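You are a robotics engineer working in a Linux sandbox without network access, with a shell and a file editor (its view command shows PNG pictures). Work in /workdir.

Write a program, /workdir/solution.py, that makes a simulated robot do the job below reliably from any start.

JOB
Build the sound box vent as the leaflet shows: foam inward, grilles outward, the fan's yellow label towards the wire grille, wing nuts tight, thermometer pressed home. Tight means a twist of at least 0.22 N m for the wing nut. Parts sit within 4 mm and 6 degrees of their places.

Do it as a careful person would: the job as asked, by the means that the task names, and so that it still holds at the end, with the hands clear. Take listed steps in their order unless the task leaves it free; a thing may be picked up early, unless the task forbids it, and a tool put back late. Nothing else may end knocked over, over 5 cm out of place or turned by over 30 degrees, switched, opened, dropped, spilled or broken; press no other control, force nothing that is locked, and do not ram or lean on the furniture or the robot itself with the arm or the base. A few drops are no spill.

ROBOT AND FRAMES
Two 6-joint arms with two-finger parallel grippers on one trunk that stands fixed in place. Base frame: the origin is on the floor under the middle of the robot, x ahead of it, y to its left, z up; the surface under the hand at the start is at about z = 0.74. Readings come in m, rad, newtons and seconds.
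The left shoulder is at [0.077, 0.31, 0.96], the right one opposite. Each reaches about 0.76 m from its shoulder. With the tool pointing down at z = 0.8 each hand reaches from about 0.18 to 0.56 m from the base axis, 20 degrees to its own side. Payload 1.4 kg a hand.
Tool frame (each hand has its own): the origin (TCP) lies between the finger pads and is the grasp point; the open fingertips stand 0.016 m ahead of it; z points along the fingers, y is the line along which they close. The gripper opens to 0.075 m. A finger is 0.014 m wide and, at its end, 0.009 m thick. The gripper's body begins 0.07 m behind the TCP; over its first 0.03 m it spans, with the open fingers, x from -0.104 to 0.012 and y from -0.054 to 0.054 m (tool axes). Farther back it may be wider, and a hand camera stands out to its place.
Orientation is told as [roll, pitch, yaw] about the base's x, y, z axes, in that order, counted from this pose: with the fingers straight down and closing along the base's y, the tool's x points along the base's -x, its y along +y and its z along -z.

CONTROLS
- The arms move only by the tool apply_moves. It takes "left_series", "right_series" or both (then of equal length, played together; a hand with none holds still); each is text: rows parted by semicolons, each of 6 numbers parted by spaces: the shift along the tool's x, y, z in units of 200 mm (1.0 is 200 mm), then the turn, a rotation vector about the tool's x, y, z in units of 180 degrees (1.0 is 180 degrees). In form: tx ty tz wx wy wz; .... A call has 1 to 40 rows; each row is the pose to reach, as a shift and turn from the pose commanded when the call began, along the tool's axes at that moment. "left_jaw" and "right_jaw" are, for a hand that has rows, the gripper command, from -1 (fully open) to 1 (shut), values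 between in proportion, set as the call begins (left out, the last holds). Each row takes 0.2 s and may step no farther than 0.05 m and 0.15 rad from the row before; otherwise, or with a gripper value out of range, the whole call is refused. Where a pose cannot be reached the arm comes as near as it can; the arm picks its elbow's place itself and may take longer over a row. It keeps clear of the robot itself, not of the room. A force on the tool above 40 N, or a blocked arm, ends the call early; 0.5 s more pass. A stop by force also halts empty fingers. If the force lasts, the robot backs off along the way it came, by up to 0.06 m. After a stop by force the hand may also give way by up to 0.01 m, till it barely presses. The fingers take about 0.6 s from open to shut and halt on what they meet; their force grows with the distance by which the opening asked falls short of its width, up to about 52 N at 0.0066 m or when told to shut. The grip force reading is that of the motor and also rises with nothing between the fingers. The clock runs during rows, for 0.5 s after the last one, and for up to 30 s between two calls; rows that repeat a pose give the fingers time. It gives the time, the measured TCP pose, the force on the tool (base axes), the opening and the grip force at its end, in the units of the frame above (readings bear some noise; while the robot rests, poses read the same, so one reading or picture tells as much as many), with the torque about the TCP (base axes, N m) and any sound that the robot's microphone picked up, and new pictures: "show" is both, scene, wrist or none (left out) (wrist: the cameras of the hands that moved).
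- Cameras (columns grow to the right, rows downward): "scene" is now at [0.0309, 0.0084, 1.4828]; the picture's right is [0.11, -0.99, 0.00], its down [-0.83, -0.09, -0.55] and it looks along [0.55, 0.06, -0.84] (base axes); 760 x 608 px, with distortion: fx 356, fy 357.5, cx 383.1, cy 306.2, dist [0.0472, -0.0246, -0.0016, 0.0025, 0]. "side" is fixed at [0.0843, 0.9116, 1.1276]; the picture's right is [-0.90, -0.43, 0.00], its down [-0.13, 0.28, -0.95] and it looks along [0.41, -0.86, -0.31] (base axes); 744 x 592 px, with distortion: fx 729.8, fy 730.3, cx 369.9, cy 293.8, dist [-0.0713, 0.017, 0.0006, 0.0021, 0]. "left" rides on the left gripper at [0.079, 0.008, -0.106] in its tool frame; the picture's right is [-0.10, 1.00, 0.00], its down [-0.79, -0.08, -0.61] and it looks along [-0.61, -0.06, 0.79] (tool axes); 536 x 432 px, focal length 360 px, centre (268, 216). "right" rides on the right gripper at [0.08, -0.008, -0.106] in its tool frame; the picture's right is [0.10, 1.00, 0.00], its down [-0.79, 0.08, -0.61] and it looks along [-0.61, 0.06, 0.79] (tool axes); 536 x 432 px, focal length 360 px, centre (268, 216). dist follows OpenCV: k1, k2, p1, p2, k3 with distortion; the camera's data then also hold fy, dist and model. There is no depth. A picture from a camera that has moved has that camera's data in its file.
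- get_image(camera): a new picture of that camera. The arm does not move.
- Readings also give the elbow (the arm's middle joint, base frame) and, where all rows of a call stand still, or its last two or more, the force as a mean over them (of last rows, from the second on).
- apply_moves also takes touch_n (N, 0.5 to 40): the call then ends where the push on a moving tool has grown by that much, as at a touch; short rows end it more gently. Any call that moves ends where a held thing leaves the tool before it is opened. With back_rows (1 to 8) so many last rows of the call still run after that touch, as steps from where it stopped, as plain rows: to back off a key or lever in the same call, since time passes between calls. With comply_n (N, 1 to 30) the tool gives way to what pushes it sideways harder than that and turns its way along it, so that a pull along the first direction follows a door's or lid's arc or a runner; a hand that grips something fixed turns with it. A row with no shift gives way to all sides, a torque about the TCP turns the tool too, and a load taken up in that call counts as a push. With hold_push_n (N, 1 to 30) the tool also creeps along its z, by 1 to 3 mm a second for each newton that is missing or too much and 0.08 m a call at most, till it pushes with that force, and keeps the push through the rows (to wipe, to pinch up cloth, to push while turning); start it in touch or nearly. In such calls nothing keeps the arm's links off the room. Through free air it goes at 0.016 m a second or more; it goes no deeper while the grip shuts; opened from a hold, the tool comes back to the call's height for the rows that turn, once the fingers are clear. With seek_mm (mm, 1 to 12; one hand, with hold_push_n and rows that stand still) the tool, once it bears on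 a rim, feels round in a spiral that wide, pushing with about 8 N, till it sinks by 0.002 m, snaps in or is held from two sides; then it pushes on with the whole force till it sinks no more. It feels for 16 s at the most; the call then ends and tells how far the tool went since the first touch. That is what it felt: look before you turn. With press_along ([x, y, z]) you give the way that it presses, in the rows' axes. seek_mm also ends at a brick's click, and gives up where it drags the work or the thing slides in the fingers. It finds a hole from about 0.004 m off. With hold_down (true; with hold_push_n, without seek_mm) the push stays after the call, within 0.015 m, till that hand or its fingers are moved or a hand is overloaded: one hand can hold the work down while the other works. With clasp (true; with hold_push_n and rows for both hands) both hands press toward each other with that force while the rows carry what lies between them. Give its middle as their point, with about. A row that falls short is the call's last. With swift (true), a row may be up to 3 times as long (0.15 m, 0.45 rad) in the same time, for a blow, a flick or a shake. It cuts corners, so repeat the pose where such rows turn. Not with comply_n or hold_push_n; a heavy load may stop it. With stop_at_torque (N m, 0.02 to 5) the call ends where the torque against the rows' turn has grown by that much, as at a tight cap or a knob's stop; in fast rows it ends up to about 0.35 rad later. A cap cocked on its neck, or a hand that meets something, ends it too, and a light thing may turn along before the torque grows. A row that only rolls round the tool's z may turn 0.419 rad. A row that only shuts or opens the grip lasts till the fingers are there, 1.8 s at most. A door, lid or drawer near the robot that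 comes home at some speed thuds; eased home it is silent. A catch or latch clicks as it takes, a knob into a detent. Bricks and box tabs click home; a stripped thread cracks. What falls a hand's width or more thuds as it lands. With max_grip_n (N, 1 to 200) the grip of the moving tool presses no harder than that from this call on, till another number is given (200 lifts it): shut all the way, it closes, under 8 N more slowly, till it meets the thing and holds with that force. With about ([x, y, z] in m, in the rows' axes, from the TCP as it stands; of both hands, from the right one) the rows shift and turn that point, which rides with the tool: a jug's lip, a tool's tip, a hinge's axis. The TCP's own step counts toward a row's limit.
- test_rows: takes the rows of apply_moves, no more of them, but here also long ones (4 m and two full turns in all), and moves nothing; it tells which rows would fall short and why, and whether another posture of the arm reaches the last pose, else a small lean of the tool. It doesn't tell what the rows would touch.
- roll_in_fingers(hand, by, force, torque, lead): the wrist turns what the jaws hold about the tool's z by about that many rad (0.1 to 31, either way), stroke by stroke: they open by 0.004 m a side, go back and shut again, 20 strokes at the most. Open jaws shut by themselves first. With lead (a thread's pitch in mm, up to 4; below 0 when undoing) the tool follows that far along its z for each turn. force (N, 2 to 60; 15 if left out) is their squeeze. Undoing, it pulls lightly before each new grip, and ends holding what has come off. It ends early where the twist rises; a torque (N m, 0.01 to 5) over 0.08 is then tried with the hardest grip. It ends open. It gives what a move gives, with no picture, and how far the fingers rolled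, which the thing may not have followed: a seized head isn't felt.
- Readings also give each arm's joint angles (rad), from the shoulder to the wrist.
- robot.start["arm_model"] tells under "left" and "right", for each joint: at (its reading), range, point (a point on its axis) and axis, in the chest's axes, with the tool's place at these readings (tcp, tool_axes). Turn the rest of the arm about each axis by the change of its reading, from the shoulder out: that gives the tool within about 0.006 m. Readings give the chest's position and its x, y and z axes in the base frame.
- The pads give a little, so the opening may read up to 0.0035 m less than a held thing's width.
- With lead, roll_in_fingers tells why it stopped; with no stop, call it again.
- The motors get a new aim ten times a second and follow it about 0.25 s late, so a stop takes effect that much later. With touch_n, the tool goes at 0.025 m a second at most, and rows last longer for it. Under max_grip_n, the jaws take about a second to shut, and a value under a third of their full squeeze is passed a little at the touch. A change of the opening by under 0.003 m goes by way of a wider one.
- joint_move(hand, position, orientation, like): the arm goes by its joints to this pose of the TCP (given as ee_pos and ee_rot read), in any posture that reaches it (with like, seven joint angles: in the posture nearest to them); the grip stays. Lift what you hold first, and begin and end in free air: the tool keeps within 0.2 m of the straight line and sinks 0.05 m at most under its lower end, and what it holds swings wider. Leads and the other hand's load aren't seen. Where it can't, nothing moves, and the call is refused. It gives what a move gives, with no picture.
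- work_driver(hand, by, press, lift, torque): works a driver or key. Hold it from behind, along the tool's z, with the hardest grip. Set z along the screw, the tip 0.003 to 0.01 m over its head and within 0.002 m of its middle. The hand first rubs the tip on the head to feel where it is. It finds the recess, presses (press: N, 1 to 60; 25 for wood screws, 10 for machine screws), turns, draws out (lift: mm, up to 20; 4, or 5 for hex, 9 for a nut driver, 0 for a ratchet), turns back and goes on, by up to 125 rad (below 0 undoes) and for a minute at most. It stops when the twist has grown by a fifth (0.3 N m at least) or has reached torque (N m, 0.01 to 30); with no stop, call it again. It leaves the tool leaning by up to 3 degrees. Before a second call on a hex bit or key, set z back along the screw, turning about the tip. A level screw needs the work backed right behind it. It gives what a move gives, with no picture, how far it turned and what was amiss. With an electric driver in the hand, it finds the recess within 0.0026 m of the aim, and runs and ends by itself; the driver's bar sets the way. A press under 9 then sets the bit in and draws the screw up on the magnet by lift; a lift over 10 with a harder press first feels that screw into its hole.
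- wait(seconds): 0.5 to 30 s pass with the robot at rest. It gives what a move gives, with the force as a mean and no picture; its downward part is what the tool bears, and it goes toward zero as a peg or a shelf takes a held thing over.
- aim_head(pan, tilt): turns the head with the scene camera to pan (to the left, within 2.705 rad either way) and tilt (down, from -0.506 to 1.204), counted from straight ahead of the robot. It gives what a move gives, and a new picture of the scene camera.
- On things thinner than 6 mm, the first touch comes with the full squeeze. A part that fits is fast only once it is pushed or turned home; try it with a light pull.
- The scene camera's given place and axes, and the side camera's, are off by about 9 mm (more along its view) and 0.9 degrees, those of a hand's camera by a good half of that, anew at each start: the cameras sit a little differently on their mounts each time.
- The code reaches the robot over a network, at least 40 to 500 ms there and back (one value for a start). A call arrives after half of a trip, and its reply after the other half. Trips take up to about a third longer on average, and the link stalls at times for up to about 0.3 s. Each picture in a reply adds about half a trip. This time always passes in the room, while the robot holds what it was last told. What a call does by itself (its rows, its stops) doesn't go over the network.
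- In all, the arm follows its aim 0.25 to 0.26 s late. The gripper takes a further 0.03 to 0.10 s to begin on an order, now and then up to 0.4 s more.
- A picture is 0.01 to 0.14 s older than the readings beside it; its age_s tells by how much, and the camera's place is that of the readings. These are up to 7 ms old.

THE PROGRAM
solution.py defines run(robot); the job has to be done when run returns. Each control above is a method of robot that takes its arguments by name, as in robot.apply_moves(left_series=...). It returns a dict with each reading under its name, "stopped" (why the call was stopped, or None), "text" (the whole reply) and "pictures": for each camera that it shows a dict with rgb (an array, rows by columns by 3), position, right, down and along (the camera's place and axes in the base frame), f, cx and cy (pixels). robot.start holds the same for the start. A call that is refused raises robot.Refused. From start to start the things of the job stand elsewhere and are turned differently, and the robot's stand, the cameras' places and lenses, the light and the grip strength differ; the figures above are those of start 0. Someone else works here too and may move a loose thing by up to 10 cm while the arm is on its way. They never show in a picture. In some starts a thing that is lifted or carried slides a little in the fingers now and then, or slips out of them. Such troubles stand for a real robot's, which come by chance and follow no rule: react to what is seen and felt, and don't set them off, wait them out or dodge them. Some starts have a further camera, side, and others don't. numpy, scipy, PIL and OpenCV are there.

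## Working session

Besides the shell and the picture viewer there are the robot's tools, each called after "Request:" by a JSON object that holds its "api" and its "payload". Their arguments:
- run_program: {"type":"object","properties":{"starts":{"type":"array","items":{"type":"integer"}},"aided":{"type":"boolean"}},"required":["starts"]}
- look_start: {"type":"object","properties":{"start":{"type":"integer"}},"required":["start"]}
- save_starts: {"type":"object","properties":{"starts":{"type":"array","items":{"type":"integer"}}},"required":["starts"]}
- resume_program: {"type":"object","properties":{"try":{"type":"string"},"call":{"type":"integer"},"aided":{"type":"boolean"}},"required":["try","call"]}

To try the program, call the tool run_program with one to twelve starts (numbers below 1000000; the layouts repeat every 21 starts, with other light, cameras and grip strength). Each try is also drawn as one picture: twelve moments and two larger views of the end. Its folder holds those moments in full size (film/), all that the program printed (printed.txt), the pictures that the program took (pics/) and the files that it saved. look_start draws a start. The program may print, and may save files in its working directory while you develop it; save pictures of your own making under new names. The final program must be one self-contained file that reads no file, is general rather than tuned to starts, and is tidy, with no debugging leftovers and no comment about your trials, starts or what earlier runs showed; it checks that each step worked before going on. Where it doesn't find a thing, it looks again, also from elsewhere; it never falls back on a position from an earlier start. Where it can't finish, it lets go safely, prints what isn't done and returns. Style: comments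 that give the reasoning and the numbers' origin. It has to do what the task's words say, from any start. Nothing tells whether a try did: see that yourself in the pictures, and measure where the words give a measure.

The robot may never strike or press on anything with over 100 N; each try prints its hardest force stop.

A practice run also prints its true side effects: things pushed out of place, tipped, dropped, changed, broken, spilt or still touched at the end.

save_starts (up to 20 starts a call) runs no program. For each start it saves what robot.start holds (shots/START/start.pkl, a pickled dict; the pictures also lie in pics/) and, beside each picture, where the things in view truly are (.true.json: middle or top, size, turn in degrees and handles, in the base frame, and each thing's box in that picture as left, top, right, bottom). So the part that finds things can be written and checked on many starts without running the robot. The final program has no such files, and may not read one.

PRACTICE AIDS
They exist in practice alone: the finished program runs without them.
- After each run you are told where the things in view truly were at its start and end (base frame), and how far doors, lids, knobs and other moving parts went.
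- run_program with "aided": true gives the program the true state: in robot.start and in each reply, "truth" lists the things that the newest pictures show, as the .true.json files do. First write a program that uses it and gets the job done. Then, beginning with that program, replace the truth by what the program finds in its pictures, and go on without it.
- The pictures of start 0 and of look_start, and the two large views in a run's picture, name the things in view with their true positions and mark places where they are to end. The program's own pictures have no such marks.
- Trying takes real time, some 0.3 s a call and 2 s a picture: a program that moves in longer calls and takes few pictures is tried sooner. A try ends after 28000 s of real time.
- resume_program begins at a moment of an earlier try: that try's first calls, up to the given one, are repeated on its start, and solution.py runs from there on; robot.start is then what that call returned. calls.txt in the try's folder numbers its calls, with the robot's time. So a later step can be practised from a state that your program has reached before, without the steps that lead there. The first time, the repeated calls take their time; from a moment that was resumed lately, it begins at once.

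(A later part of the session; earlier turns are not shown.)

Request:
{"api": "run_program", "payload": {"starts": [220], "aided": true}}

```text
start 220: the program ran to its end; ended at 61 s after 33 calls; force stops 0; side effects: none; picture: runs/031_start220/film.png
truly, at the start (base frame, m): vent floor middle [0.408, 0.112, 0.807], turned -92.0 degrees; side wall middle [0.51, 0.497, 0.797], turned 0.0 degrees; side wall middle [0.51, 0.442, 0.797], turned 0.0 degrees; foam baffle middle [0.405, 0.382, 0.797], turned 0.0 degrees; foam baffle middle [0.431, 0.572, 0.788], turned -13.0 degrees; foam baffle middle [0.781, 0.354, 0.788], turned 19.0 degrees; louvre panel middle [0.392, 0.323, 0.797], turned 0.0 degrees; wire grille panel middle [0.628, 0.323, 0.797], turned 0.0 degrees; blue dust filter middle [0.51, 0.325, 0.797], turned 0.0 degrees; cooling fan middle [0.547, -0.162, 0.818], turned 10.0 degrees; vent lid middle [0.66, 0.121, 0.755], turned -90.0 degrees; rubber buffer middle [0.396, -0.146, 0.782], turned -80.0 degrees; rubber buffer middle [0.406, -0.2, 0.782], turned -80.0 degrees; rubber buffer middle [0.416, -0.254, 0.782], turned -80.0 degrees; rubber buffer middle [0.426, -0.308, 0.782], turned -80.0 degrees; wing nut middle [0.455, -0.135, 0.787], turned 10.0 degrees
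truly, at the end (base frame, m): vent floor middle [0.408, 0.112, 0.807], turned -92.0 degrees; side wall middle [0.51, 0.497, 0.797], turned 0.0 degrees; side wall middle [0.51, 0.442, 0.797], turned 0.0 degrees; foam baffle middle [0.405, 0.382, 0.797], turned 0.0 degrees; foam baffle middle [0.431, 0.572, 0.788], turned -13.0 degrees; foam baffle middle [0.781, 0.354, 0.788], turned 19.0 degrees; louvre panel middle [0.392, 0.323, 0.797], turned 0.0 degrees; wire grille panel middle [0.628, 0.323, 0.797], turned 0.0 degrees; blue dust filter middle [0.51, 0.325, 0.797], turned 0.0 degrees; cooling fan middle [0.547, -0.162, 0.818], turned 10.0 degrees; vent lid middle [0.66, 0.121, 0.755], turned -90.0 degrees; rubber buffer middle [0.396, -0.146, 0.782], turned -80.0 degrees; rubber buffer middle [0.406, -0.2, 0.782], turned -80.0 degrees; rubber buffer middle [0.416, -0.254, 0.782], turned -80.0 degrees; rubber buffer middle [0.426, -0.308, 0.782], turned -80.0 degrees; wing nut middle [0.455, -0.135, 0.787], turned 10.0 degrees
8.]  False 20.0
 up            cmd [68.5 25.8 21. ] q-cmd [-0.3  2.  -2.3] xyz [ 1.  3. -5.]  False 21.4
 down          cmd [73.2 24.2 17.4] q-cmd [-1.9 -0.5  1. ] xyz [-1.  1. 23.]  False 22.8
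out 20         cmd [75.8 19.1 21.2] q-cmd [-0.2  0.6  0.3] xyz [-5.  4. -4.]  False 24.1
 up            cmd [71.  20.7 23.5] q-cmd [ 2.2  0.1 -0.6] xyz [  1.  -0. -26.]  False 25.5
 down          cmd [75.8 19.1 19.9] q-cmd [ 0.7 -0.8  2. ] xyz [-5. -0. -9.]  False 26.9
back 40        cmd [61.7 43.1  8. ] q-cmd [0. 0. 0.] xyz [0. 0. 0.] stopped in row 8 (left hand): the arm was blocked; the commanded pose is now the measured one False 29.8
fast 19        cmd [76.2 18.2 21.7] q-cmd [ 0.4 -0.1  0.3] xyz [-2.  2. -5.]  False 31.0
 up            cmd [71.5 19.8 24. ] q-cmd [ 0.3  5.3 -1.1] xyz [ -7.  -3. -40.]  False 32.6
 down          cmd [76.2 18.2 20.4] q-cmd [-1.2  2.9  0.8] xyz [ -6.  -3. -11.]  False 34.1
back 40        cmd [62.7 43.6  8.8] q-cmd [0. 0. 0.] xyz [0. 0. 0.] stopped in row 8 (left hand): the arm was blocked; the commanded pose is now the measured one False 37.0
slow 19        cmd [75.1 16.2 20.5] q-cmd [0. 0. 0.] xyz [0. 0. 0.] stopped in row 14 (left hand): the arm was blocked; the commanded pose is now the measured one False 41.2
 up            cmd [71.5 19.8 24. ] q-cmd [ 1.9 -1.1  0.7] xyz [ -2.   2. -17.]  False 43.5
 still         cmd [71.5 19.8 24. ] q-cmd [ 1.9 -2.9  2.8] xyz [ -4.   1. -10.]  False 44.7
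 still         cmd [71.5 19.8 24. ] q-cmd [ 1.7 -2.5  2.5] xyz [ -4.   1. -10.]  False 45.9
resync         cmd [73.2 17.3 26.5] q-cmd [-1.5  0.3 -1.5] xyz [ 2.  3. 21.]  False 46.8
 up            cmd [74.  19.8 22.7] q-cmd [ 2.7 -0.4  2.5] xyz [ -5.  -7. -38.]  False 48.2
back 40        cmd [63.1 42.9  9.3] q-cmd [0. 0. 0.] xyz [0. 0. 0.] stopped in row 8 (left hand): the arm was blocked; the commanded pose is now the measured one False 51.0
resync         cmd [63.1 42.9  9.3] q-cmd [-0.2  0.8 -0.1] xyz [-2. -1. -3.]  False 52.0
glide          cmd [78.5 16.2 22.8] q-cmd [0. 0. 0.] xyz [0. 0. 0.] stopped in row 3 (left hand): the arm was blocked; the commanded pose is now the measured one False 53.8
back 40        cmd [63.1 40.8 10. ] q-cmd [-1.2  1.  -1.4] xyz [ 2. -0. 12.]  False 56.2
fast 19        cmd [76.2 18.2 21.7] q-cmd [ 0.1 -4.4  0.5] xyz [ 4.  4. 31.]  False 57.5
back 70        cmd [35.1 73.6  1.9] q-cmd [0. 0. 0.] xyz [0. 0. 0.] stopped in row 9 (left hand): the arm was blocked; the commanded pose is now the measured one False 60.6
```

```bash
cd /workdir; cut -c1-170 runs/031_start220/printed.txt
```

```text
start          cmd [49.7 69.1 -4.1] q-cmd [-1.   0.1  2.3] xyz [-5. -3.  2.]  False 4.8
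out 50         cmd [60.4 49.1  6.5] q-cmd [-1.4  0.9 -1. ] xyz [-3.  6. 14.]  False 6.7
 up            cmd [55.5 49.1  8.9] q-cmd [ 1.9  0.8 -1.3] xyz [ -0.   2. -25.]  False 8.1
 down          cmd [60.4 49.1  5.2] q-cmd [-1.2 -0.1  2. ] xyz [-7.  3.  8.]  False 9.6
out 40         cmd [65.6 39.1 11.3] q-cmd [-1.9  1.9 -1.5] xyz [-1.  2. 12.]  False 11.2
 up            cmd [60.8 39.2 13.6] q-cmd [ 2.1  1.  -1.3] xyz [ -3.   5. -29.]  False 12.5
 down          cmd [65.6 39.1 10. ] q-cmd [-1.5  0.7  1.1] xyz [-3. -2.  9.]  False 13.9
out 30         cmd [70.7 29.1 16.2] q-cmd [-1.6  1.6 -0.5] xyz [-3.  2.  9.]  False 15.6
 up            cmd [65.9 29.2 18.5] q-cmd [ 1.7 -1.8 -0.3] xyz [ 0.  7. -6.]  False 17.1
 down          cmd [70.7 30.8 14.9] q-cmd [-2.1  1.8  0.4] xyz [-1. -5. 10.]  False 18.6
out 25         cmd [73.2 24.2 18.7] q-cmd [-0.1  0.7  1. ] xyz [-7.  3. -8.]  False 20.0
 up            cmd [68.5 25.8 21. ] q-cmd [-0.3  2.  -2.3] xyz [ 1.  3. -5.]  False 21.4
 down          cmd [73.2 24.2 17.4] q-cmd [-1.9 -0.5  1. ] xyz [-1.  1. 23.]  False 22.8
out 20         cmd [75.8 19.1 21.2] q-cmd [-0.2  0.6  0.3] xyz [-5.  4. -4.]  False 24.1
 up            cmd [71.  20.7 23.5] q-cmd [ 2.2  0.1 -0.6] xyz [  1.  -0. -26.]  False 25.5
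 down          cmd [75.8 19.1 19.9] q-cmd [ 0.7 -0.8  2. ] xyz [-5. -0. -9.]  False 26.9
back 40        cmd [61.7 43.1  8. ] q-cmd [0. 0. 0.] xyz [0. 0. 0.] stopped in row 8 (left hand): the arm was blocked; the commanded pose is now the measured one False 29
fast 19        cmd [76.2 18.2 21.7] q-cmd [ 0.4 -0.1  0.3] xyz [-2.  2. -5.]  False 31.0
 up            cmd [71.5 19.8 24. ] q-cmd [ 0.3  5.3 -1.1] xyz [ -7.  -3. -40.]  False 32.6
 down          cmd [76.2 18.2 20.4] q-cmd [-1.2  2.9  0.8] xyz [ -6.  -3. -11.]  False 34.1
back 40        cmd [62.7 43.6  8.8] q-cmd [0. 0. 0.] xyz [0. 0. 0.] stopped in row 8 (left hand): the arm was blocked; the commanded pose is now the measured one False 37
slow 19        cmd [75.1 16.2 20.5] q-cmd [0. 0. 0.] xyz [0. 0. 0.] stopped in row 14 (left hand): the arm was blocked; the commanded pose is now the measured one False 4
 up            cmd [71.5 19.8 24. ] q-cmd [ 1.9 -1.1  0.7] xyz [ -2.   2. -17.]  False 43.5
 still         cmd [71.5 19.8 24. ] q-cmd [ 1.9 -2.9  2.8] xyz [ -4.   1. -10.]  False 44.7
 still         cmd [71.5 19.8 24. ] q-cmd [ 1.7 -2.5  2.5] xyz [ -4.   1. -10.]  False 45.9
resync         cmd [73.2 17.3 26.5] q-cmd [-1.5  0.3 -1.5] xyz [ 2.  3. 21.]  False 46.8
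 up            cmd [74.  19.8 22.7] q-cmd [ 2.7 -0.4  2.5] xyz [ -5.  -7. -38.]  False 48.2
back 40        cmd [63.1 42.9  9.3] q-cmd [0. 0. 0.] xyz [0. 0. 0.] stopped in row 8 (left hand): the arm was blocked; the commanded pose is now the measured one False 51
resync         cmd [63.1 42.9  9.3] q-cmd [-0.2  0.8 -0.1] xyz [-2. -1. -3.]  False 52.0
glide          cmd [78.5 16.2 22.8] q-cmd [0. 0. 0.] xyz [0. 0. 0.] stopped in row 3 (left hand): the arm was blocked; the commanded pose is now the measured one False 53
back 40        cmd [63.1 40.8 10. ] q-cmd [-1.2  1.  -1.4] xyz [ 2. -0. 12.]  False 56.2
fast 19        cmd [76.2 18.2 21.7] q-cmd [ 0.1 -4.4  0.5] xyz [ 4.  4. 31.]  False 57.5
back 70        cmd [35.1 73.6  1.9] q-cmd [0. 0. 0.] xyz [0. 0. 0.] stopped in row 9 (left hand): the arm was blocked; the commanded pose is now the measured one False 60
```

```bash
cd /workdir; ls; wc -l dev/k*.py dev/xlog.py; cat mk.sh
```

```text
dev
mk.sh
mockall.sh
pics
runs
shots
solution.py
start0
tmp
   140 dev/k0.py
   519 dev/k1.py
    61 dev/k2.py
   292 dev/k3.py
   278 dev/k4.py
   258 dev/k5.py
   672 dev/k6.py
   296 dev/k7.py
    78 dev/xlog.py
  2594 total
#!/bin/bash
cd /workdir; cat dev/k[0-9].py dev/xlog.py > solution.py
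echo "MODE = ${1:-'full'}" >> solution.py
python -c "import ast;ast.parse(open('solution.py').read())"
```

```bash
cd /workdir; cat dev/k3.py
```

```text
# ---------------------------------------------------------------------------------------------
# Keeping clear: boxes against boxes.

def boxes(placed):
    """The poses and half sizes of all boxes of these (poses, shape) pairs."""
    return (np.concatenate([T[..., None, :, :] @ shape.frames for T, shape in placed], -3),
            np.vstack([shape.halves for _, shape in placed]))


def clearance(movers, obstacles, cap=0.04):
    """For each of a row of poses of the moving boxes, their distance from the obstacles, up to `cap`
    (by separating axes, so never overstated; below zero where they overlap)."""
    (frames, half), (back, size) = movers, (inv(obstacles[0]), obstacles[1])
    local = frames[..., :3, 3] @ back[:, :3, :3].reshape(-1, 3).T + back[:, :3, 3].ravel()
    beyond = np.maximum(np.abs(local) - size.ravel(), 0) ** 2
    reach = (np.linalg.norm(half, axis=1)[:, None] + cap) ** 2
    row, mover, other = np.nonzero(beyond[..., 0::3] + beyond[..., 1::3] + beyond[..., 2::3] < reach)
    D = back[other] @ frames[row, mover]
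    R = D[:, :3, :3]
    own, fixed = np.swapaxes(R, 1, 2), np.broadcast_to(np.eye(3), R.shape)
    axes = unit(np.concatenate([fixed, own, np.cross(fixed[:, :, None], own[:, None]).reshape(-1, 9, 3)], 1) + 1e-9)
    apart = np.abs(axes @ D[:, :3, 3:]) - np.abs(axes) @ size[other][..., None] - np.abs(axes @ R) @ half[mover][..., None]
    result = np.full(len(frames), cap)
    np.minimum.at(result, row, apart.max((1, 2), initial=-1))
    return result


# ---------------------------------------------------------------------------------------------
# The arms: where they truly are, and how to bring them to a pose in spite of friction.

OPENING = 0.075
# A finger's cross-sections as the hand's camera shows them: height, front, back, inner and outer face (mm).
FINGER = [(15.6, 8.3, -4.2, 0, 0.6), (9.3, 6.1, -11.1, 0, 4.1), (-9.6, 6.6, -27.2, 0.6, 6.7),
          (-49.9, 6.8, -61, 3.1, 23.2)]


def finger_shape(side):
    rings = [np.array([[f, side * i, z], [b, side * i, z], [f, side * o, z], [b, side * (i + o) / 2, z]])
             for z, f, b, i, o in FINGER]
    return Shape(*[(DARK, np.vstack(pair)) for pair in zip(rings, rings[1:])],
                 box(OTHER, (-88, 10), (2 * side, 27 * side), (-69, -48)))


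def finger_bulk(side):
    """The same outline in steps, and at least as thick as the description has the finger's end."""
    return Shape(*[box(OTHER, (back, 8), (0, side * thick), z) for z, back, thick in (
        ((13, 16), -5, 8), ((8, 13), -11, 8), ((1, 8), -18, 8), ((-10, 1), -27, 8), ((-23, -10), -38, 12), ((-36, -23), -50, 18),
        ((-49, -36), -61, 23), ((-69, -49), -88, 27))])


FINGER_BULK = [finger_bulk(1), finger_bulk(-1)]
HAND_SHAPE = Shape(box(OTHER, (-104, 12), 112, (-100, -66)), rod(OTHER, 66, (-200, -100), (-44, 0), sides=8))
LINK_SHAPES = [None, Shape(box(OTHER, 70, 70, (40, 220)), box(OTHER, 110, 110, (220, 300))), Shape(box(OTHER, (-40, 280), 84, (-45, 55))),
               Shape(box(OTHER, (-40, 100), 72, (-110, 30))), None, None]
CAMERA_SHAPE = Shape(box(OTHER, 34, 34, (-32, -2)), box(OTHER, 14, (0, 75), (-70, -20)))
# What each joint's reading may be off by, and how far it rests short of its command (degrees).
JOINT_ERROR = np.array([1.6, 0.7, 0.7, 2.5, 2.2, 4.0]) * DEG
FRICTION = np.array([0.33, 1.25, 0.85, 0.65, 0.65, 0.75]) * DEG
# The joints' stiffness (N m/rad) and the lid's weight (N), from how far the joints give under it: 20 mm in all, at a long reach.
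STIFFNESS, LID_WEIGHT = np.array([80, 80, 80, 10, 10, 10]), 3.1
PLAY, JITTER = spread(3.5, 3, 0.6, 0.7), spread(0.6, 0.5, 0.12, 0.16)
HAND_MOUNT = np.array([3 * MM, 3 * MM, 6.5 * MM, 0.3 * DEG, 0.3 * DEG, 0.3 * DEG])
# About how far the hand and its load travel for a radian of each joint (m).
LEVER = np.array([0.45, 0.45, 0.35, 0.28, 0.22, 0.14])


class Trouble(Exception):
    """A step did not work; whoever catches this looks again and tries anew."""


def camera_pose(data):
    u, _, v = np.linalg.svd(np.stack([data["right"], data["down"], data["along"]], 1))
    return pose(data["position"], u @ v)


def read_pose(reply, hand):
    return pose(reply[hand + "_ee_pos"], Rotation.from_euler("xyz", reply[hand + "_ee_rot"]).as_matrix() @ DOWN)


class Arm:
    def __init__(self, rig, name):
        self.rig, self.name, self.links, world = rig, name, [], rig.world
        for axis, error, shape in zip(JOINT_AXES, JOINT_ERROR, LINK_SHAPES):
            self.links.append(Node(world, "link", (self.links or [None])[-1], None, np.eye(6)[3 + axis] * error, shape))
        self.hand = Node(world, "hand", self.links[-1], None, PLAY, HAND_SHAPE)
        self.fingers = [Node(world, "finger", self.hand, None, np.eye(6)[1] * 0.2 * MM, finger_shape(s)) for s in (1, -1)]
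        self.camera = Node(world, "camera", self.hand, None, HAND_MOUNT, CAMERA_SHAPE)
        self.grasp = Node(world, "grasp", self.hand)
        start = rig.robot.start
        self.camera.read = inv(read_pose(start, name)) @ camera_pose(start["pictures"][name])
        self.q = ik(name, read_pose(start, name))[0]
        self.command = self.q.copy()
        self.lag, self.borne = np.array([-FRICTION, FRICTION]), np.zeros(6)
        self.held, self.jaw = None, OPENING
        self.update(start)

    def update(self, reply):
        q = ik(self.name, read_pose(reply, self.name))[0]
        moved = np.abs(q - self.q).max()
        self.hand.fade(math.exp(-moved / (50 * DEG)), PLAY)
        self.hand.loosen(JITTER * min(moved / (0.3 * DEG), 1))
        self.q, self.width = q, reply[self.name + "_grip_width"]
        self.force = np.array(reply[self.name + "_wrist_force"])
        for node, T in zip(self.links + [self.hand], arm_links(self.name, q)):
            node.read = T
        for node, side in zip(self.fingers, (1, -1)):
            node.read = pose([0, side * self.width / 2, 0])

    @property
    def pose(self):
        return self.hand.pose

    @property
    def offsets(self):
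        return np.array([rotvec(link.T[:3, :3])[axis] for link, axis in zip(self.links, JOINT_AXES)])

    @property
    def laden(self):
        """Whether the hand holds the lid; all other parts are light enough to pass for friction."""
        return bool(self.held) and self.held.name == "lid"

    def bearing(self, q):
        """How far each joint's command must run ahead to bear the load."""
        if not self.laden:
            return np.zeros(6)
        links = chain(self.name, q + self.offsets)
        load = (links[-1] @ self.hand.T @ inv(self.pose) @ self.held.pose)[:3, 3]
        weight = LID_WEIGHT * (load[2] > TABLE_Z + 0.004)
        return weight / STIFFNESS * [link[:3, axis] @ np.cross(load - link[:3, 3], [0, 0, 1]) for link, axis in zip(links, JOINT_AXES)]

    def solve(self, T):
        """The joint readings at which the tool truly has the poses T, and the room left to the joints' ends."""
        return ik(self.name, T @ inv(self.hand.T), self.offsets)

    def parts(self, T, opening):
        """The hand's parts, as (poses, shape) pairs, with the tool at the poses T."""
        fingers = [(T @ flat_pose(0, side * opening / 2, 0, 0), shape) for side, shape in zip((1, -1), FINGER_BULK)]
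        return [(T, HAND_SHAPE), (T @ self.camera.read, CAMERA_SHAPE), *fingers]

    def boxes(self, q, opening=None):
        """The boxes of the arm at a row of joint readings: as it is now, or empty with this opening."""
        links = chain(self.name, q + self.offsets)
        T = links[-1] @ self.hand.T
        placed = [(link, shape) for link, shape in zip(links, LINK_SHAPES) if shape]
        if opening is None:
            opening = max(self.width, self.jaw)
            if self.held:
                placed.append((T @ inv(self.pose) @ self.held.pose, self.held.shape))
        return boxes(placed + self.parts(T, opening))

    def route(self, goal, obstacles):
        """A joint path to the goal: straight up, along the straight joint line raised over whatever
        is in its way, and straight down. On a table higher is safer, so no search is needed."""
        margin = 0.04 if self.laden else 0.025
        line = np.linspace(self.q, goal, 3 + int(np.linalg.norm((goal - self.q) * LEVER) / 0.03))
        tools, layers, stuck = fk(self.name, line + self.offsets) @ self.hand.T, [line], False
        for height in np.arange(1, 19) * 0.015:
            q, room = self.solve(up(height) @ tools)
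            # Where the tool cannot rise as it is turned, the shoulder alone lifts it on.
            stuck = stuck | (room < 0.005)
            layers.append(np.where(stuck[:, None], layers[-1] - np.eye(6)[1] * 0.015 / LEVER[1], q))
        layers = np.array(layers)
        room = clearance(self.boxes(layers.reshape(-1, 6)), obstacles, margin).reshape(len(layers), -1)
        # The other hand may be overhead; then the way must stay lower.
        for top in (19, 12, 7, 3, 1):
            least = np.minimum.accumulate(room[top - 1::-1])[::-1]
            need = (least >= least[-1] - 0.001).argmax(0)
            if least[-1].min() > 0.006 and all(room[:need[k] + 1, k].min() > min(room[0, k] - 0.005, 0.003) for k in (0, -1)):
                break
        else:
            raise Trouble("no free way")
        n = np.arange(len(line))
        level = np.max([np.interp(n, [i, j], need[[i, j]], 0, 0) for i, j in itertools.combinations(n, 2)], 0)
        across = [[np.interp(level[k], range(len(layers)), joint) for joint in layers[:, k].T] for k in n]
        # The arm follows 0.25 s late, so it rests at the two corners not to cut them.
        return list(np.vstack([layers[need[0]:0:-2, 0][::-1], across[0 if need[0] else 1:], layers[need[-1]:0:-2, -1], line[-1:]]))

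    def send(self, commands, jaw=None, **options):
        """Play joint commands as rows, split where a row would step too far."""
        path, limits = [self.command], np.array([0.04, 0.14]) * (3 if options.get("swift") else 1)
        for q in commands:
            for count in itertools.count(1):
                part = np.linspace(path[-1], q, count + 1)
                poses = fk(self.name, part)
                if (np.linalg.norm(gap(poses[:-1], poses[1:]).reshape(-1, 2, 3), axis=2) <= limits).all():
                    break
            path += list(part[1:])
        if jaw is not None:
            self.jaw = jaw
            options[self.name + "_jaw"] = float(np.clip(1 - 2 * jaw / OPENING, -1, 1))
        for first in range(1, len(path), 40):
            part = np.array(path[first:first + 40])
            rows = gap(fk(self.name, self.command), fk(self.name, part)) / np.repeat([0.2, math.pi], 3)
            options[self.name + "_series"] = "; ".join(" ".join("%.6f" % v for v in row) for row in rows)
            reply = self.rig.call("apply_moves", **options)
            self.command = part[-1]
            if reply["stopped"]:
                self.command, self.borne = self.q.copy(), np.zeros(6)
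                break
            if "out of reach" in reply["text"]:
                self.resync()
        return reply

    def follow(self, path, touching=False, **options):
        """Move the joints' readings along a path: each command runs ahead of its joint by the friction in the
        way it goes. In free air, that friction is learnt from where the joints come to rest. A tool that is
        `touching` stays behind its path, so each joint's way is then reckoned from where it stands."""
        commands, last, ahead, way = [], self.q, self.command - self.q - self.borne, np.full(6, -1)
        free = options.pop("learn", not touching)
        # Near full stretch the robot itself sets the joints some degrees off, which is no friction.
        learn = free and min(self.q[2], path[-1][2]) > 45 * DEG
        for q in path:
            since = self.q if touching else last
            moves = np.abs(q - since) > 0.04 * DEG
            way, last = np.where(moves, q > since, way), np.where(moves, q, since)
            ahead, self.borne = np.where(moves, self.lag[way, range(6)], ahead), self.bearing(last)
            commands.append(np.clip(last + ahead + self.borne, Q_LOW + 0.002, Q_HIGH - 0.002))
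        reply = self.send(commands, **options)
        if reply["stopped"] and (free or "left the tool" in reply["stopped"]):
            self.resync()
            raise Trouble(reply["stopped"])
        for j in np.flatnonzero((way >= 0) & learn):
            short = self.command[j] - self.q[j] - self.borne[j]
            self.lag[way[j], j] += 0.4 * np.clip(short - self.lag[way[j], j], -0.6 * DEG, 0.6 * DEG)
        return reply

    def glide(self, *poses, step=0.012, **options):
        """Move the tool through these poses along straight lines."""
        path = [self.pose]
        for T in poses:
            way = gap(path[-1], T)
            count = 2 + int(max(np.linalg.norm(way[:3]) / step, np.linalg.norm(way[3:]) / 0.1))
            path += list(path[-1] @ nudge(np.linspace(0, 1, count + 1)[1:, None] * way))
        q, room = self.solve(np.array(path[1:]))
        if room.min() < -0.03:
            raise Trouble("out of reach")
        return self.follow(list(q), **options)

    def lift(self, height, **options):
        """Raise the tool by that much, or as far as it can go."""
        q, room = self.solve(up(np.linspace(0, height, 3 + int(height / 0.012))[1:]) @ self.pose)
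        if room[0] > -0.01:
            self.follow(list(q[np.minimum.accumulate(room) > -0.01]), **options)

    def home_in(self, T, within, point=(0, 0, 0), tries=5):
        """Glide to T, and go on correcting until a point that rides with the tool is that near its place."""
        for _ in range(tries):
            miss = gap(self.pose, T)
            if max(np.linalg.norm(miss[:3] + np.cross(miss[3:], point)), 0.06 * np.linalg.norm(miss[3:])) < within:
                break
            self.glide(T)

    def resync(self):
        """Make the command known again, after the robot could not reach it."""
        T = fk(self.name, self.q)
        self.command, self.borne = self.q.copy(), np.zeros(6)
        with contextlib.suppress(self.rig.robot.Refused):
            self.rig.call("joint_move", hand=self.name, position=T[:3, 3].tolist(),
                          orientation=Rotation.from_matrix(T[:3, :3] @ DOWN).as_euler("xyz").tolist())

    def relax(self):
        """Stop pressing: command each joint into the middle of its friction."""
        self.borne = np.zeros(6)
        self.send([self.q + self.lag.mean(0)])

    def set_jaw(self, opening, **options):
        return self.send([self.command] * 2, jaw=opening, **options)


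class Rig:
    """The robot and the belief about it and the room."""

    def __init__(self, robot):
        self.robot, self.world = robot, World()
        self.head = Node(self.world, "camera", None, None, 1.8 * HAND_MOUNT)
        self.arms = {name: Arm(self, name) for name in SIDE}

    def call(self, control, **arguments):
        reply = getattr(self.robot, control)(**arguments)
        if "left_ee_pos" in reply:
            for arm in self.arms.values():
                arm.update(reply)
        return reply

    def picture(self, camera):
        data = self.call("get_image", camera=camera)["pictures"][camera]
        if camera in self.arms:
            return Picture(data, self.arms[camera].camera)
        self.head.read = camera_pose(data)
        return Picture(data, self.head)
```

```bash
cd /workdir; cat dev/k5.py
```

```text
# ---------------------------------------------------------------------------------------------
# Choosing grips, hands and places to regrip.

X, Y, Z = np.eye(3)
# The corners of a fingertip, in the tool's axes (mm).
TIP = np.array([[8.3, 0, 15.6], [-4.2, 0, 15.6], [-11.1, 0, 9.3]])
Grip = collections.namedtuple("Grip", "pose width cost skew", defaults=[0.0])


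def pinch(point, across, toward, depth=0.0):
    """The tool's pose (from mm) closing along `across`, the fingers pointing along `toward`,
    with the point that far ahead of the TCP."""
    return pose((point - depth * toward) * MM, np.stack([np.cross(across, toward), across, toward], -1))


def slant(degrees, way=X):
    """Straight down, leant towards a level direction."""
    return way * math.sin(degrees * DEG) - Z * math.cos(degrees * DEG)


def tip_pinch(across, tilt, above=1.5):
    """A pinch of a small thing that stands on its origin, the fingertips that far (mm) above its base."""
    T = pinch(np.zeros(3), across, slant(tilt, np.cross(Z, across)))
    tips = carry(T, TIP * MM)
    return pose(-tips[:2].mean(0) * [1, 1, 0] + (above * MM - tips[:, 2].min()) * Z) @ T


def heading(degrees):
    return turn(2, degrees * DEG) @ X


@functools.cache
def grips(kind, dragging=False):
    """The ways to hold a thing, in its own axes, as arrays. The cost says how little a way is liked."""
    low, high = SHAPES[kind].corners.min(0) / MM, SHAPES[kind].corners.max(0) / MM
    ways = []
    for flip, tilt in itertools.product((1, -1), range(-80, 81, 8)):
        lean = (tilt / 45) ** 2
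        if kind in SEATS:
            # By an edge, deep enough for the whole pad (it ends 10 mm behind the TCP): the top, or else an end or the foot.
            y, width, end = (low[1] + high[1]) / 2, high[1] - low[1], high[0] - 11
            for x in range(-96, 97, 12) if kind == "wall" else (-end, 0, end):
                ways.append((pinch(np.array([x, y, high[2] - 12]), flip * Y, slant(tilt)), width, lean + abs(x) / (150 if kind == "wall" else 80)))
            if abs(tilt) <= 48 and tilt % 16 == 0:
                for x, z, a in [(side * end, z, -90 * side) for side in (1, -1) for z in (13, 43)] + [(0, 10, 180)]:
                    ways.append((pinch(np.array([x, y, z]), flip * Y, slant(a + tilt)), width, lean + 1))
        if kind == "lid" and not dragging and abs(tilt) <= 48:
            ways += [(pinch(np.array([-3, 0, z]), flip * Y, slant(tilt)), 20.4, lean + (z - 28) / 5) for z in (28, 32)]
        if abs(tilt) > 40:
            continue
        if kind == "baffle":
            # Across its width, which is the only way when it lies flat.
            for z, side in itertools.product((43, 72), (-88, 0, 88)):
                ways.append((pinch(z * Z, flip * X, slant(side + tilt, Y), 8), 60, 1.5))
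        if kind in ("filter", "louvre", "grille"):
            # Lying flat, these are narrow enough for the fingers only across the tab.
            ways += [(pinch(-8 * Z, flip * X, slant(side + tilt, Y), 11), 36, 2.5) for side in (-88, 88)]
        if kind == "floor":
            # By the web between a wall's slot and the board's edge.
            ways += [(pinch(y * Y + 9 * Z, flip * Y, slant(tilt)), 22.1, lean) for y in (-74, 74)]
        if kind == "lid" and dragging:
            # Leaning across the handle, one fingertip at its foot and the other over its far edge.
            for roll in range(-21, 22, 3):
                R = turn(0, roll * DEG)
                width = 20.4 * R[1, 1] + 19 * abs(R[2, 1])
                tips = np.array([-3, 0, 10]) - np.sign(roll) * (10.2 * Y - width / 2 * R @ Y)
                ways.append((pinch(tips, flip * R @ Y, R @ slant(tilt), 15), width, 3 * lean + abs(roll) / 15))
        if kind == "buffer":
            ways += [(tip_pinch(flip * heading(a), tilt), 22, lean) for a in range(0, 180, 20)]
        if kind == "nut":
            # By the hub, the wings standing out between the fingers, and high enough to clear the buffer in the end.
            ways.append((tip_pinch(flip * Y, tilt, 3), 14, 3 * lean))
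        if kind == "thermometer":
            for a in range(0, 180, 30):
                across = flip * heading(a)
                for side in (0, 88, 180, -88):
                    toward = slant(side + tilt, np.cross(Z, across))
                    ways += [(pinch(5.6 * Z, across, toward, depth), 39.5, lean / 4 + depth / 20) for depth in (4, 10)]
                    # The stem will do to fetch it by.
                    ways += [(pinch(-17 * Z, across, toward, 10), 4.9, 1.5)] * (side != 0 and tilt % 16 == 0)
                # Or the dial between face and back, the fingertips stopping short of the stem.
                if tilt % 16 == 0:
                    ways += [(pinch(5.6 * Z + 13 * across, face * Z, -turn(2, tilt * DEG) @ across, 9), 11.3, 1) for face in (1, -1)]
    poses, widths, costs = map(np.array, zip(*ways))
    return Grip(poses, widths * MM, costs)


class Seat:
    """A place for a thing: a pose on a parent; how deep the thing sinks in after its first touch; how far
    aside (along its y) it comes down; and how far (rad) the hand must be able to turn it there."""

    def __init__(self, parent, T, depth=0.0, aside=0.0, twist=0.0, cost=0.0):
        self.parent, self.T, self.depth, self.aside, self.twist, self.cost = parent, T, depth, aside, twist, cost

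    @property
    def pose(self):
        return self.parent.pose @ self.T


def opening_for(width, skew=0.0):
    return np.minimum(width + 0.014 + 0.04 * np.abs(np.sin(skew)), OPENING)


def skewed(thing, T, angle):
    """Tool poses turned on the spot: about the vertical, or about the lid's handle, since the lid has room only to tilt."""
    axis = thing.pose[:3, 0] if thing.name == "lid" else Z
    return pose(T[..., :3, 3], Rotation.from_rotvec(angle * axis).as_matrix() @ T[..., :3, :3])


def hover(shape, T, obstacles):
    """How far a thing must rise from T to be 12 mm above whatever stands within 20 mm of it."""
    heights = np.arange(0.012, 0.2, 0.004)
    room = clearance(boxes([(up(heights) @ T, shape)]), obstacles, 0.02)
    return next((h for k, h in enumerate(heights) if (room[k:] >= np.minimum(0.02, 0.0115 + heights[k:] - h)).all()), 0.2)


def rise(thing, T, tool):
    """How far the tool must rise for its fingertips to be 15 mm above the thing at T (the floor's studs aside)."""
    corners = thing.shape.corners[:8 if thing.name == "floor" else None]
    return np.maximum(carry(T, corners)[..., 2].max(-1)[..., None] + 0.031 - tool[..., 2, 3], 0.02)


def strain(room):
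    """The cost of a posture by the room (rad) it leaves to the joints' ends, which corrections will need."""
    safe = np.maximum(room, 0.01)
    return np.where(room > 0.01, (0.035 / safe) ** 2 + 0.02 / safe, np.inf)


class Planner:
    """Finds the hand, the grip and the stops on the way that bring a thing to one of its goals."""

    def __init__(self, room, thing, holder=None, dragging=False, variety=0.0):
        self.room, self.thing, self.holder, self.dragging = room, thing, holder, dragging
        self.arms, self.around = list(room.rig.arms.values()), room.obstacles([thing])
        ways = grips(thing.name, dragging)
        ways = ways.pose, ways.width, ways.cost + variety * room.world.random.uniform(size=len(ways.cost))
        if holder:
            ways = (np.concatenate([[v], rest]) for v, rest in zip((inv(thing.pose) @ holder.pose, holder.width, 0), ways))
        self.ways, self.skews = Grip(*ways), {}

    def widen(self):
        """For a thing that lies awkwardly, add the best few of many grips that are strewn about the usual ones."""
        usual, random, count = self.ways, self.room.world.random, 12000
        k = random.integers(len(usual.cost), size=count)
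        poses = usual.pose[k] @ nudge(random.uniform(-1, 1, (count, 6)) * [0.012, 0, 0.01, 0, 9 * DEG, 0])
        # The thing must have its full width between the pads at a point 8 mm from their ends.
        pads = poses[:, :3, 3] + 0.0075 * poses[:, :3, 2] + np.array([[[1]], [[-1]]]) * poses[:, :3, 1] * (usual.width[k, None] / 2 - 0.001)
        tools = self.thing.pose @ poses
        near = np.max([arm.solve(skewed(self.thing, tools, a))[1] for arm in self.arms for a in (-0.4, 0, 0.4)], 0) > 0.01
        ok = np.flatnonzero((self.thing.shape.distance(pads) < 0).all(0) & near & (tools[:, 2, 2] < 0))[:500]
        self.ways = Grip(poses[ok], usual.width[k[ok]], np.minimum(usual.cost[k[ok]], 2) + 2)
        cost = np.min([self.costs(arm, None, True) for arm in self.arms], 0) if len(ok) else np.zeros(0)
        best = np.argsort(cost)[:min(60, np.isfinite(cost).sum())]
        self.ways = Grip(*(np.concatenate([old, new[best]]) for old, new in zip(usual[:3], self.ways)))
        return self

    def grip(self, number, arm=None):
        return Grip(*(v[number] for v in self.ways[:3]), self.skews[arm][number] if arm in self.skews else 0.0)

    def costs(self, arm, seat, exact):
        """The cost of each grip at a seat (None: where the thing is), by reach and (exact) by clearance.
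        A thing that stands free may be taken askew, since the closing pads turn it square."""
        if seat or self.thing.parent or self.dragging or self.thing.name == "buffer":
            return self.square_costs(arm, seat, exact)
        angles = np.array([0, 12, -12, 24, -24, 36, -36][:3 if abs(self.thing.pose[2, 2]) < 0.9 else None]) * DEG / (1 + 2 * (self.thing.name == "lid"))
        cost = np.array([self.square_costs(arm, None, exact, a) + 5 * abs(a) + 0.7 * bool(a) for a in angles])
        self.skews[arm] = angles[cost.argmin(0)]
        return cost.min(0)

    def square_costs(self, arm, seat, exact, skew=0.0):
        thing, ways = self.thing, self.ways
        present = (np.arange(len(ways.cost)) == 0) & bool(self.holder)
        if self.holder and not seat:
            return np.where(present & (arm is self.holder), 0, np.inf)
        place = seat.pose if seat else thing.pose
        tools = skewed(thing, place @ ways.pose, skew)
        lift = rise(thing, place, tools)
        (low, room), (high, more) = arm.solve(tools), arm.solve(up(lift) @ tools)
        room, fine = np.minimum(room, more), 0.0
        if exact and not self.dragging:
            # Clear of all around it: a must on the way down to a seat, and welcome on the way up.
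            top, more = arm.solve(up(np.maximum(lift, hover(thing.shape, place, self.around))) @ tools)
            high = np.where(more[:, None] > 0.01, top, high)
            room, fine = (np.minimum(room, more), 0.0) if seat else (room, 2.0 * (more <= 0.01))
        if seat and seat.depth:
            # A leaning hand aims less well, and its camera sees less of the place.
            fine += 25 * (1 + tools[:, 2, 2]) ** 2
        if seat and seat.twist:
            turned = place @ pose(R=turn(2, np.linspace(0, seat.twist, 7)))[:, None] @ ways.pose
            room = np.minimum(room, arm.solve(turned)[1].min(0))
        cost = np.where((tools[:, 2, 2] < 0.1) & ~(present & (arm is not self.holder)), strain(room) + fine, np.inf)
        ok = np.flatnonzero(np.isfinite(cost))
        if exact and len(ok):
            opening = opening_for(ways.width[ok], skew)
            spare = np.min([clearance(arm.boxes(q[ok], opening), self.around, 0.02) for q in (low, (low + high) / 2, high)], 0)
            if not self.dragging:
                own = clearance(arm.boxes(low[ok], opening), boxes([(place, thing.shape)]), 0.02)
                spare = np.where((own > 0.001 * bool(skew)) | present[ok], spare, -1)
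            if skew and thing.name != "lid":
                swung = clearance(boxes([(np.vstack([[place], tools[ok] @ inv(ways.pose[ok])]) + up(0.006) - up(0), thing.shape)]), self.around)
                spare = np.where(swung[1:] > min(swung[0] - 0.004, 0.002), spare, -1)
            cost[ok] += np.where(spare > 0, 0.003 / (np.abs(spare) + 0.001), np.inf)
        return cost

    def leg(self, goals, rests=(), dearest=1e3):
        """The first leg (arm, grip, seat) of the cheapest way, putting the thing down on the rests to regrip
        where need be. Clearance, which takes long, is reckoned only for the places that the best way uses."""
        seats = [None, *goals, *rests]
        fees = np.array([np.inf] + [seat.cost for seat in seats[1:]])
        # Until it is reckoned, clearance is taken to cost as much as a gap of 2 mm.
        cost = np.array([[self.costs(arm, seat, False) + 1 for seat in seats] for arm in self.arms])
        checked = set()
        while True:
            to_go = np.where(np.arange(len(seats)) <= len(goals), 0, np.inf)
            for _ in range(3):
                arriving = cost + (to_go + fees)[:, None]
                total = cost + (arriving.min(1) + self.ways.cost + 2)[:, None]
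                to_go = np.minimum(to_go, total.min((0, 2)))
            if total[:, 0].min() > dearest:
                return None
            legs, at = [], 0
            while not 0 < at <= len(goals):
                a, g = np.unravel_index(total[:, at].argmin(), total[:, at].shape)
                legs.append((a, g, at, at := arriving[a, :, g].argmin()))
            unchecked = {(a, p) for a, _, *ends in legs for p in ends} - checked
            if not unchecked:
                a, g, _, p = legs[0]
                say("  plan", self.thing.name, [(self.arms[a].name, self.ways.pose[g, :3, 3] * 1e3, self.ways.pose[g, :3, 2], seats[p].parent.name + "%.0f,%.0f,%.0f" % (*seats[p].pose[:2, 3] * 1e3, yaw_of(seats[p].pose) / DEG)) for a, g, _, p in legs], total[:, 0].min(), len(checked), self.grip(g, self.arms[a]).skew / DEG)
                return self.arms[a], self.grip(g, self.arms[a]), seats[p]
            for a, p in unchecked:
                cost[a, p] = self.costs(self.arms[a], seats[p], True)
            checked |= unchecked

    def meeting(self, goals):
        """A hand-over on the way to a goal: the giver and its grip, the taker and its grip, and the thing's pose in the air."""
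        arms, ways, random = self.arms, self.ways, self.room.world.random
        first = np.array([self.costs(arm, None, True) for arm in arms]) + ways.cost
        last = np.min([[self.costs(arm, seat, True) for arm in arms] for seat in goals], 0) + ways.cost
        pairs = []
        for a, g in np.argwhere(first < np.sort(first.ravel())[min(60, first.size - 1)]):
            h = np.flatnonzero(np.isfinite(last[1 - a]))
            giving = boxes(arms[a].parts(ways.pose[g], opening_for(ways.width[g])))
            spare = np.min([clearance(boxes(arms[1 - a].parts(ways.pose[h] @ up(-back), opening_for(ways.width[h]))), giving, 0.02)
                            for back in (0, 0.02)], 0)
            pairs += [(first[a, g] + last[1 - a, k] + 0.01 / s, a, g, k) for k, s in zip(h, spare) if s > 0.003]
        airs = pose(random.uniform([0.27, -0.15, 0.9], [0.45, 0.15, 1.1], (6000, 3)), Rotation.random(6000, random).as_matrix())
        for _, a, g, h in sorted(pairs)[:40]:
            (q, room), (p, more) = [arm.solve(airs @ ways.pose[k] @ up(np.array([[0], [-0.06]]))) for arm, k in ((arms[a], g), (arms[1 - a], h))]
            room = np.minimum(room, more).min(0)
            for k in np.argsort(-room)[:12]:
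                giving, taking = arms[a].boxes(q[:1, k], ways.width[g]), arms[1 - a].boxes(p[:, k], opening_for(ways.width[h]))
                if room[k] > 0.15 and min(clearance(both, self.around).min() for both in (giving, taking)) > 0.03 \
                        and (clearance(taking, (giving[0][0], giving[1])) > [0.002, 0.025]).all():
                    say("  meeting", arms[a].name, ways.pose[g, :3, 1:3].T, ways.pose[h, :3, 1:3].T, airs[k, :3, 3] * 1e3, room[k], q[0, k] / DEG, p[0, k] / DEG)
                    return arms[a], self.grip(g, arms[a]), arms[1 - a], self.grip(h), airs[k]
        return None
```

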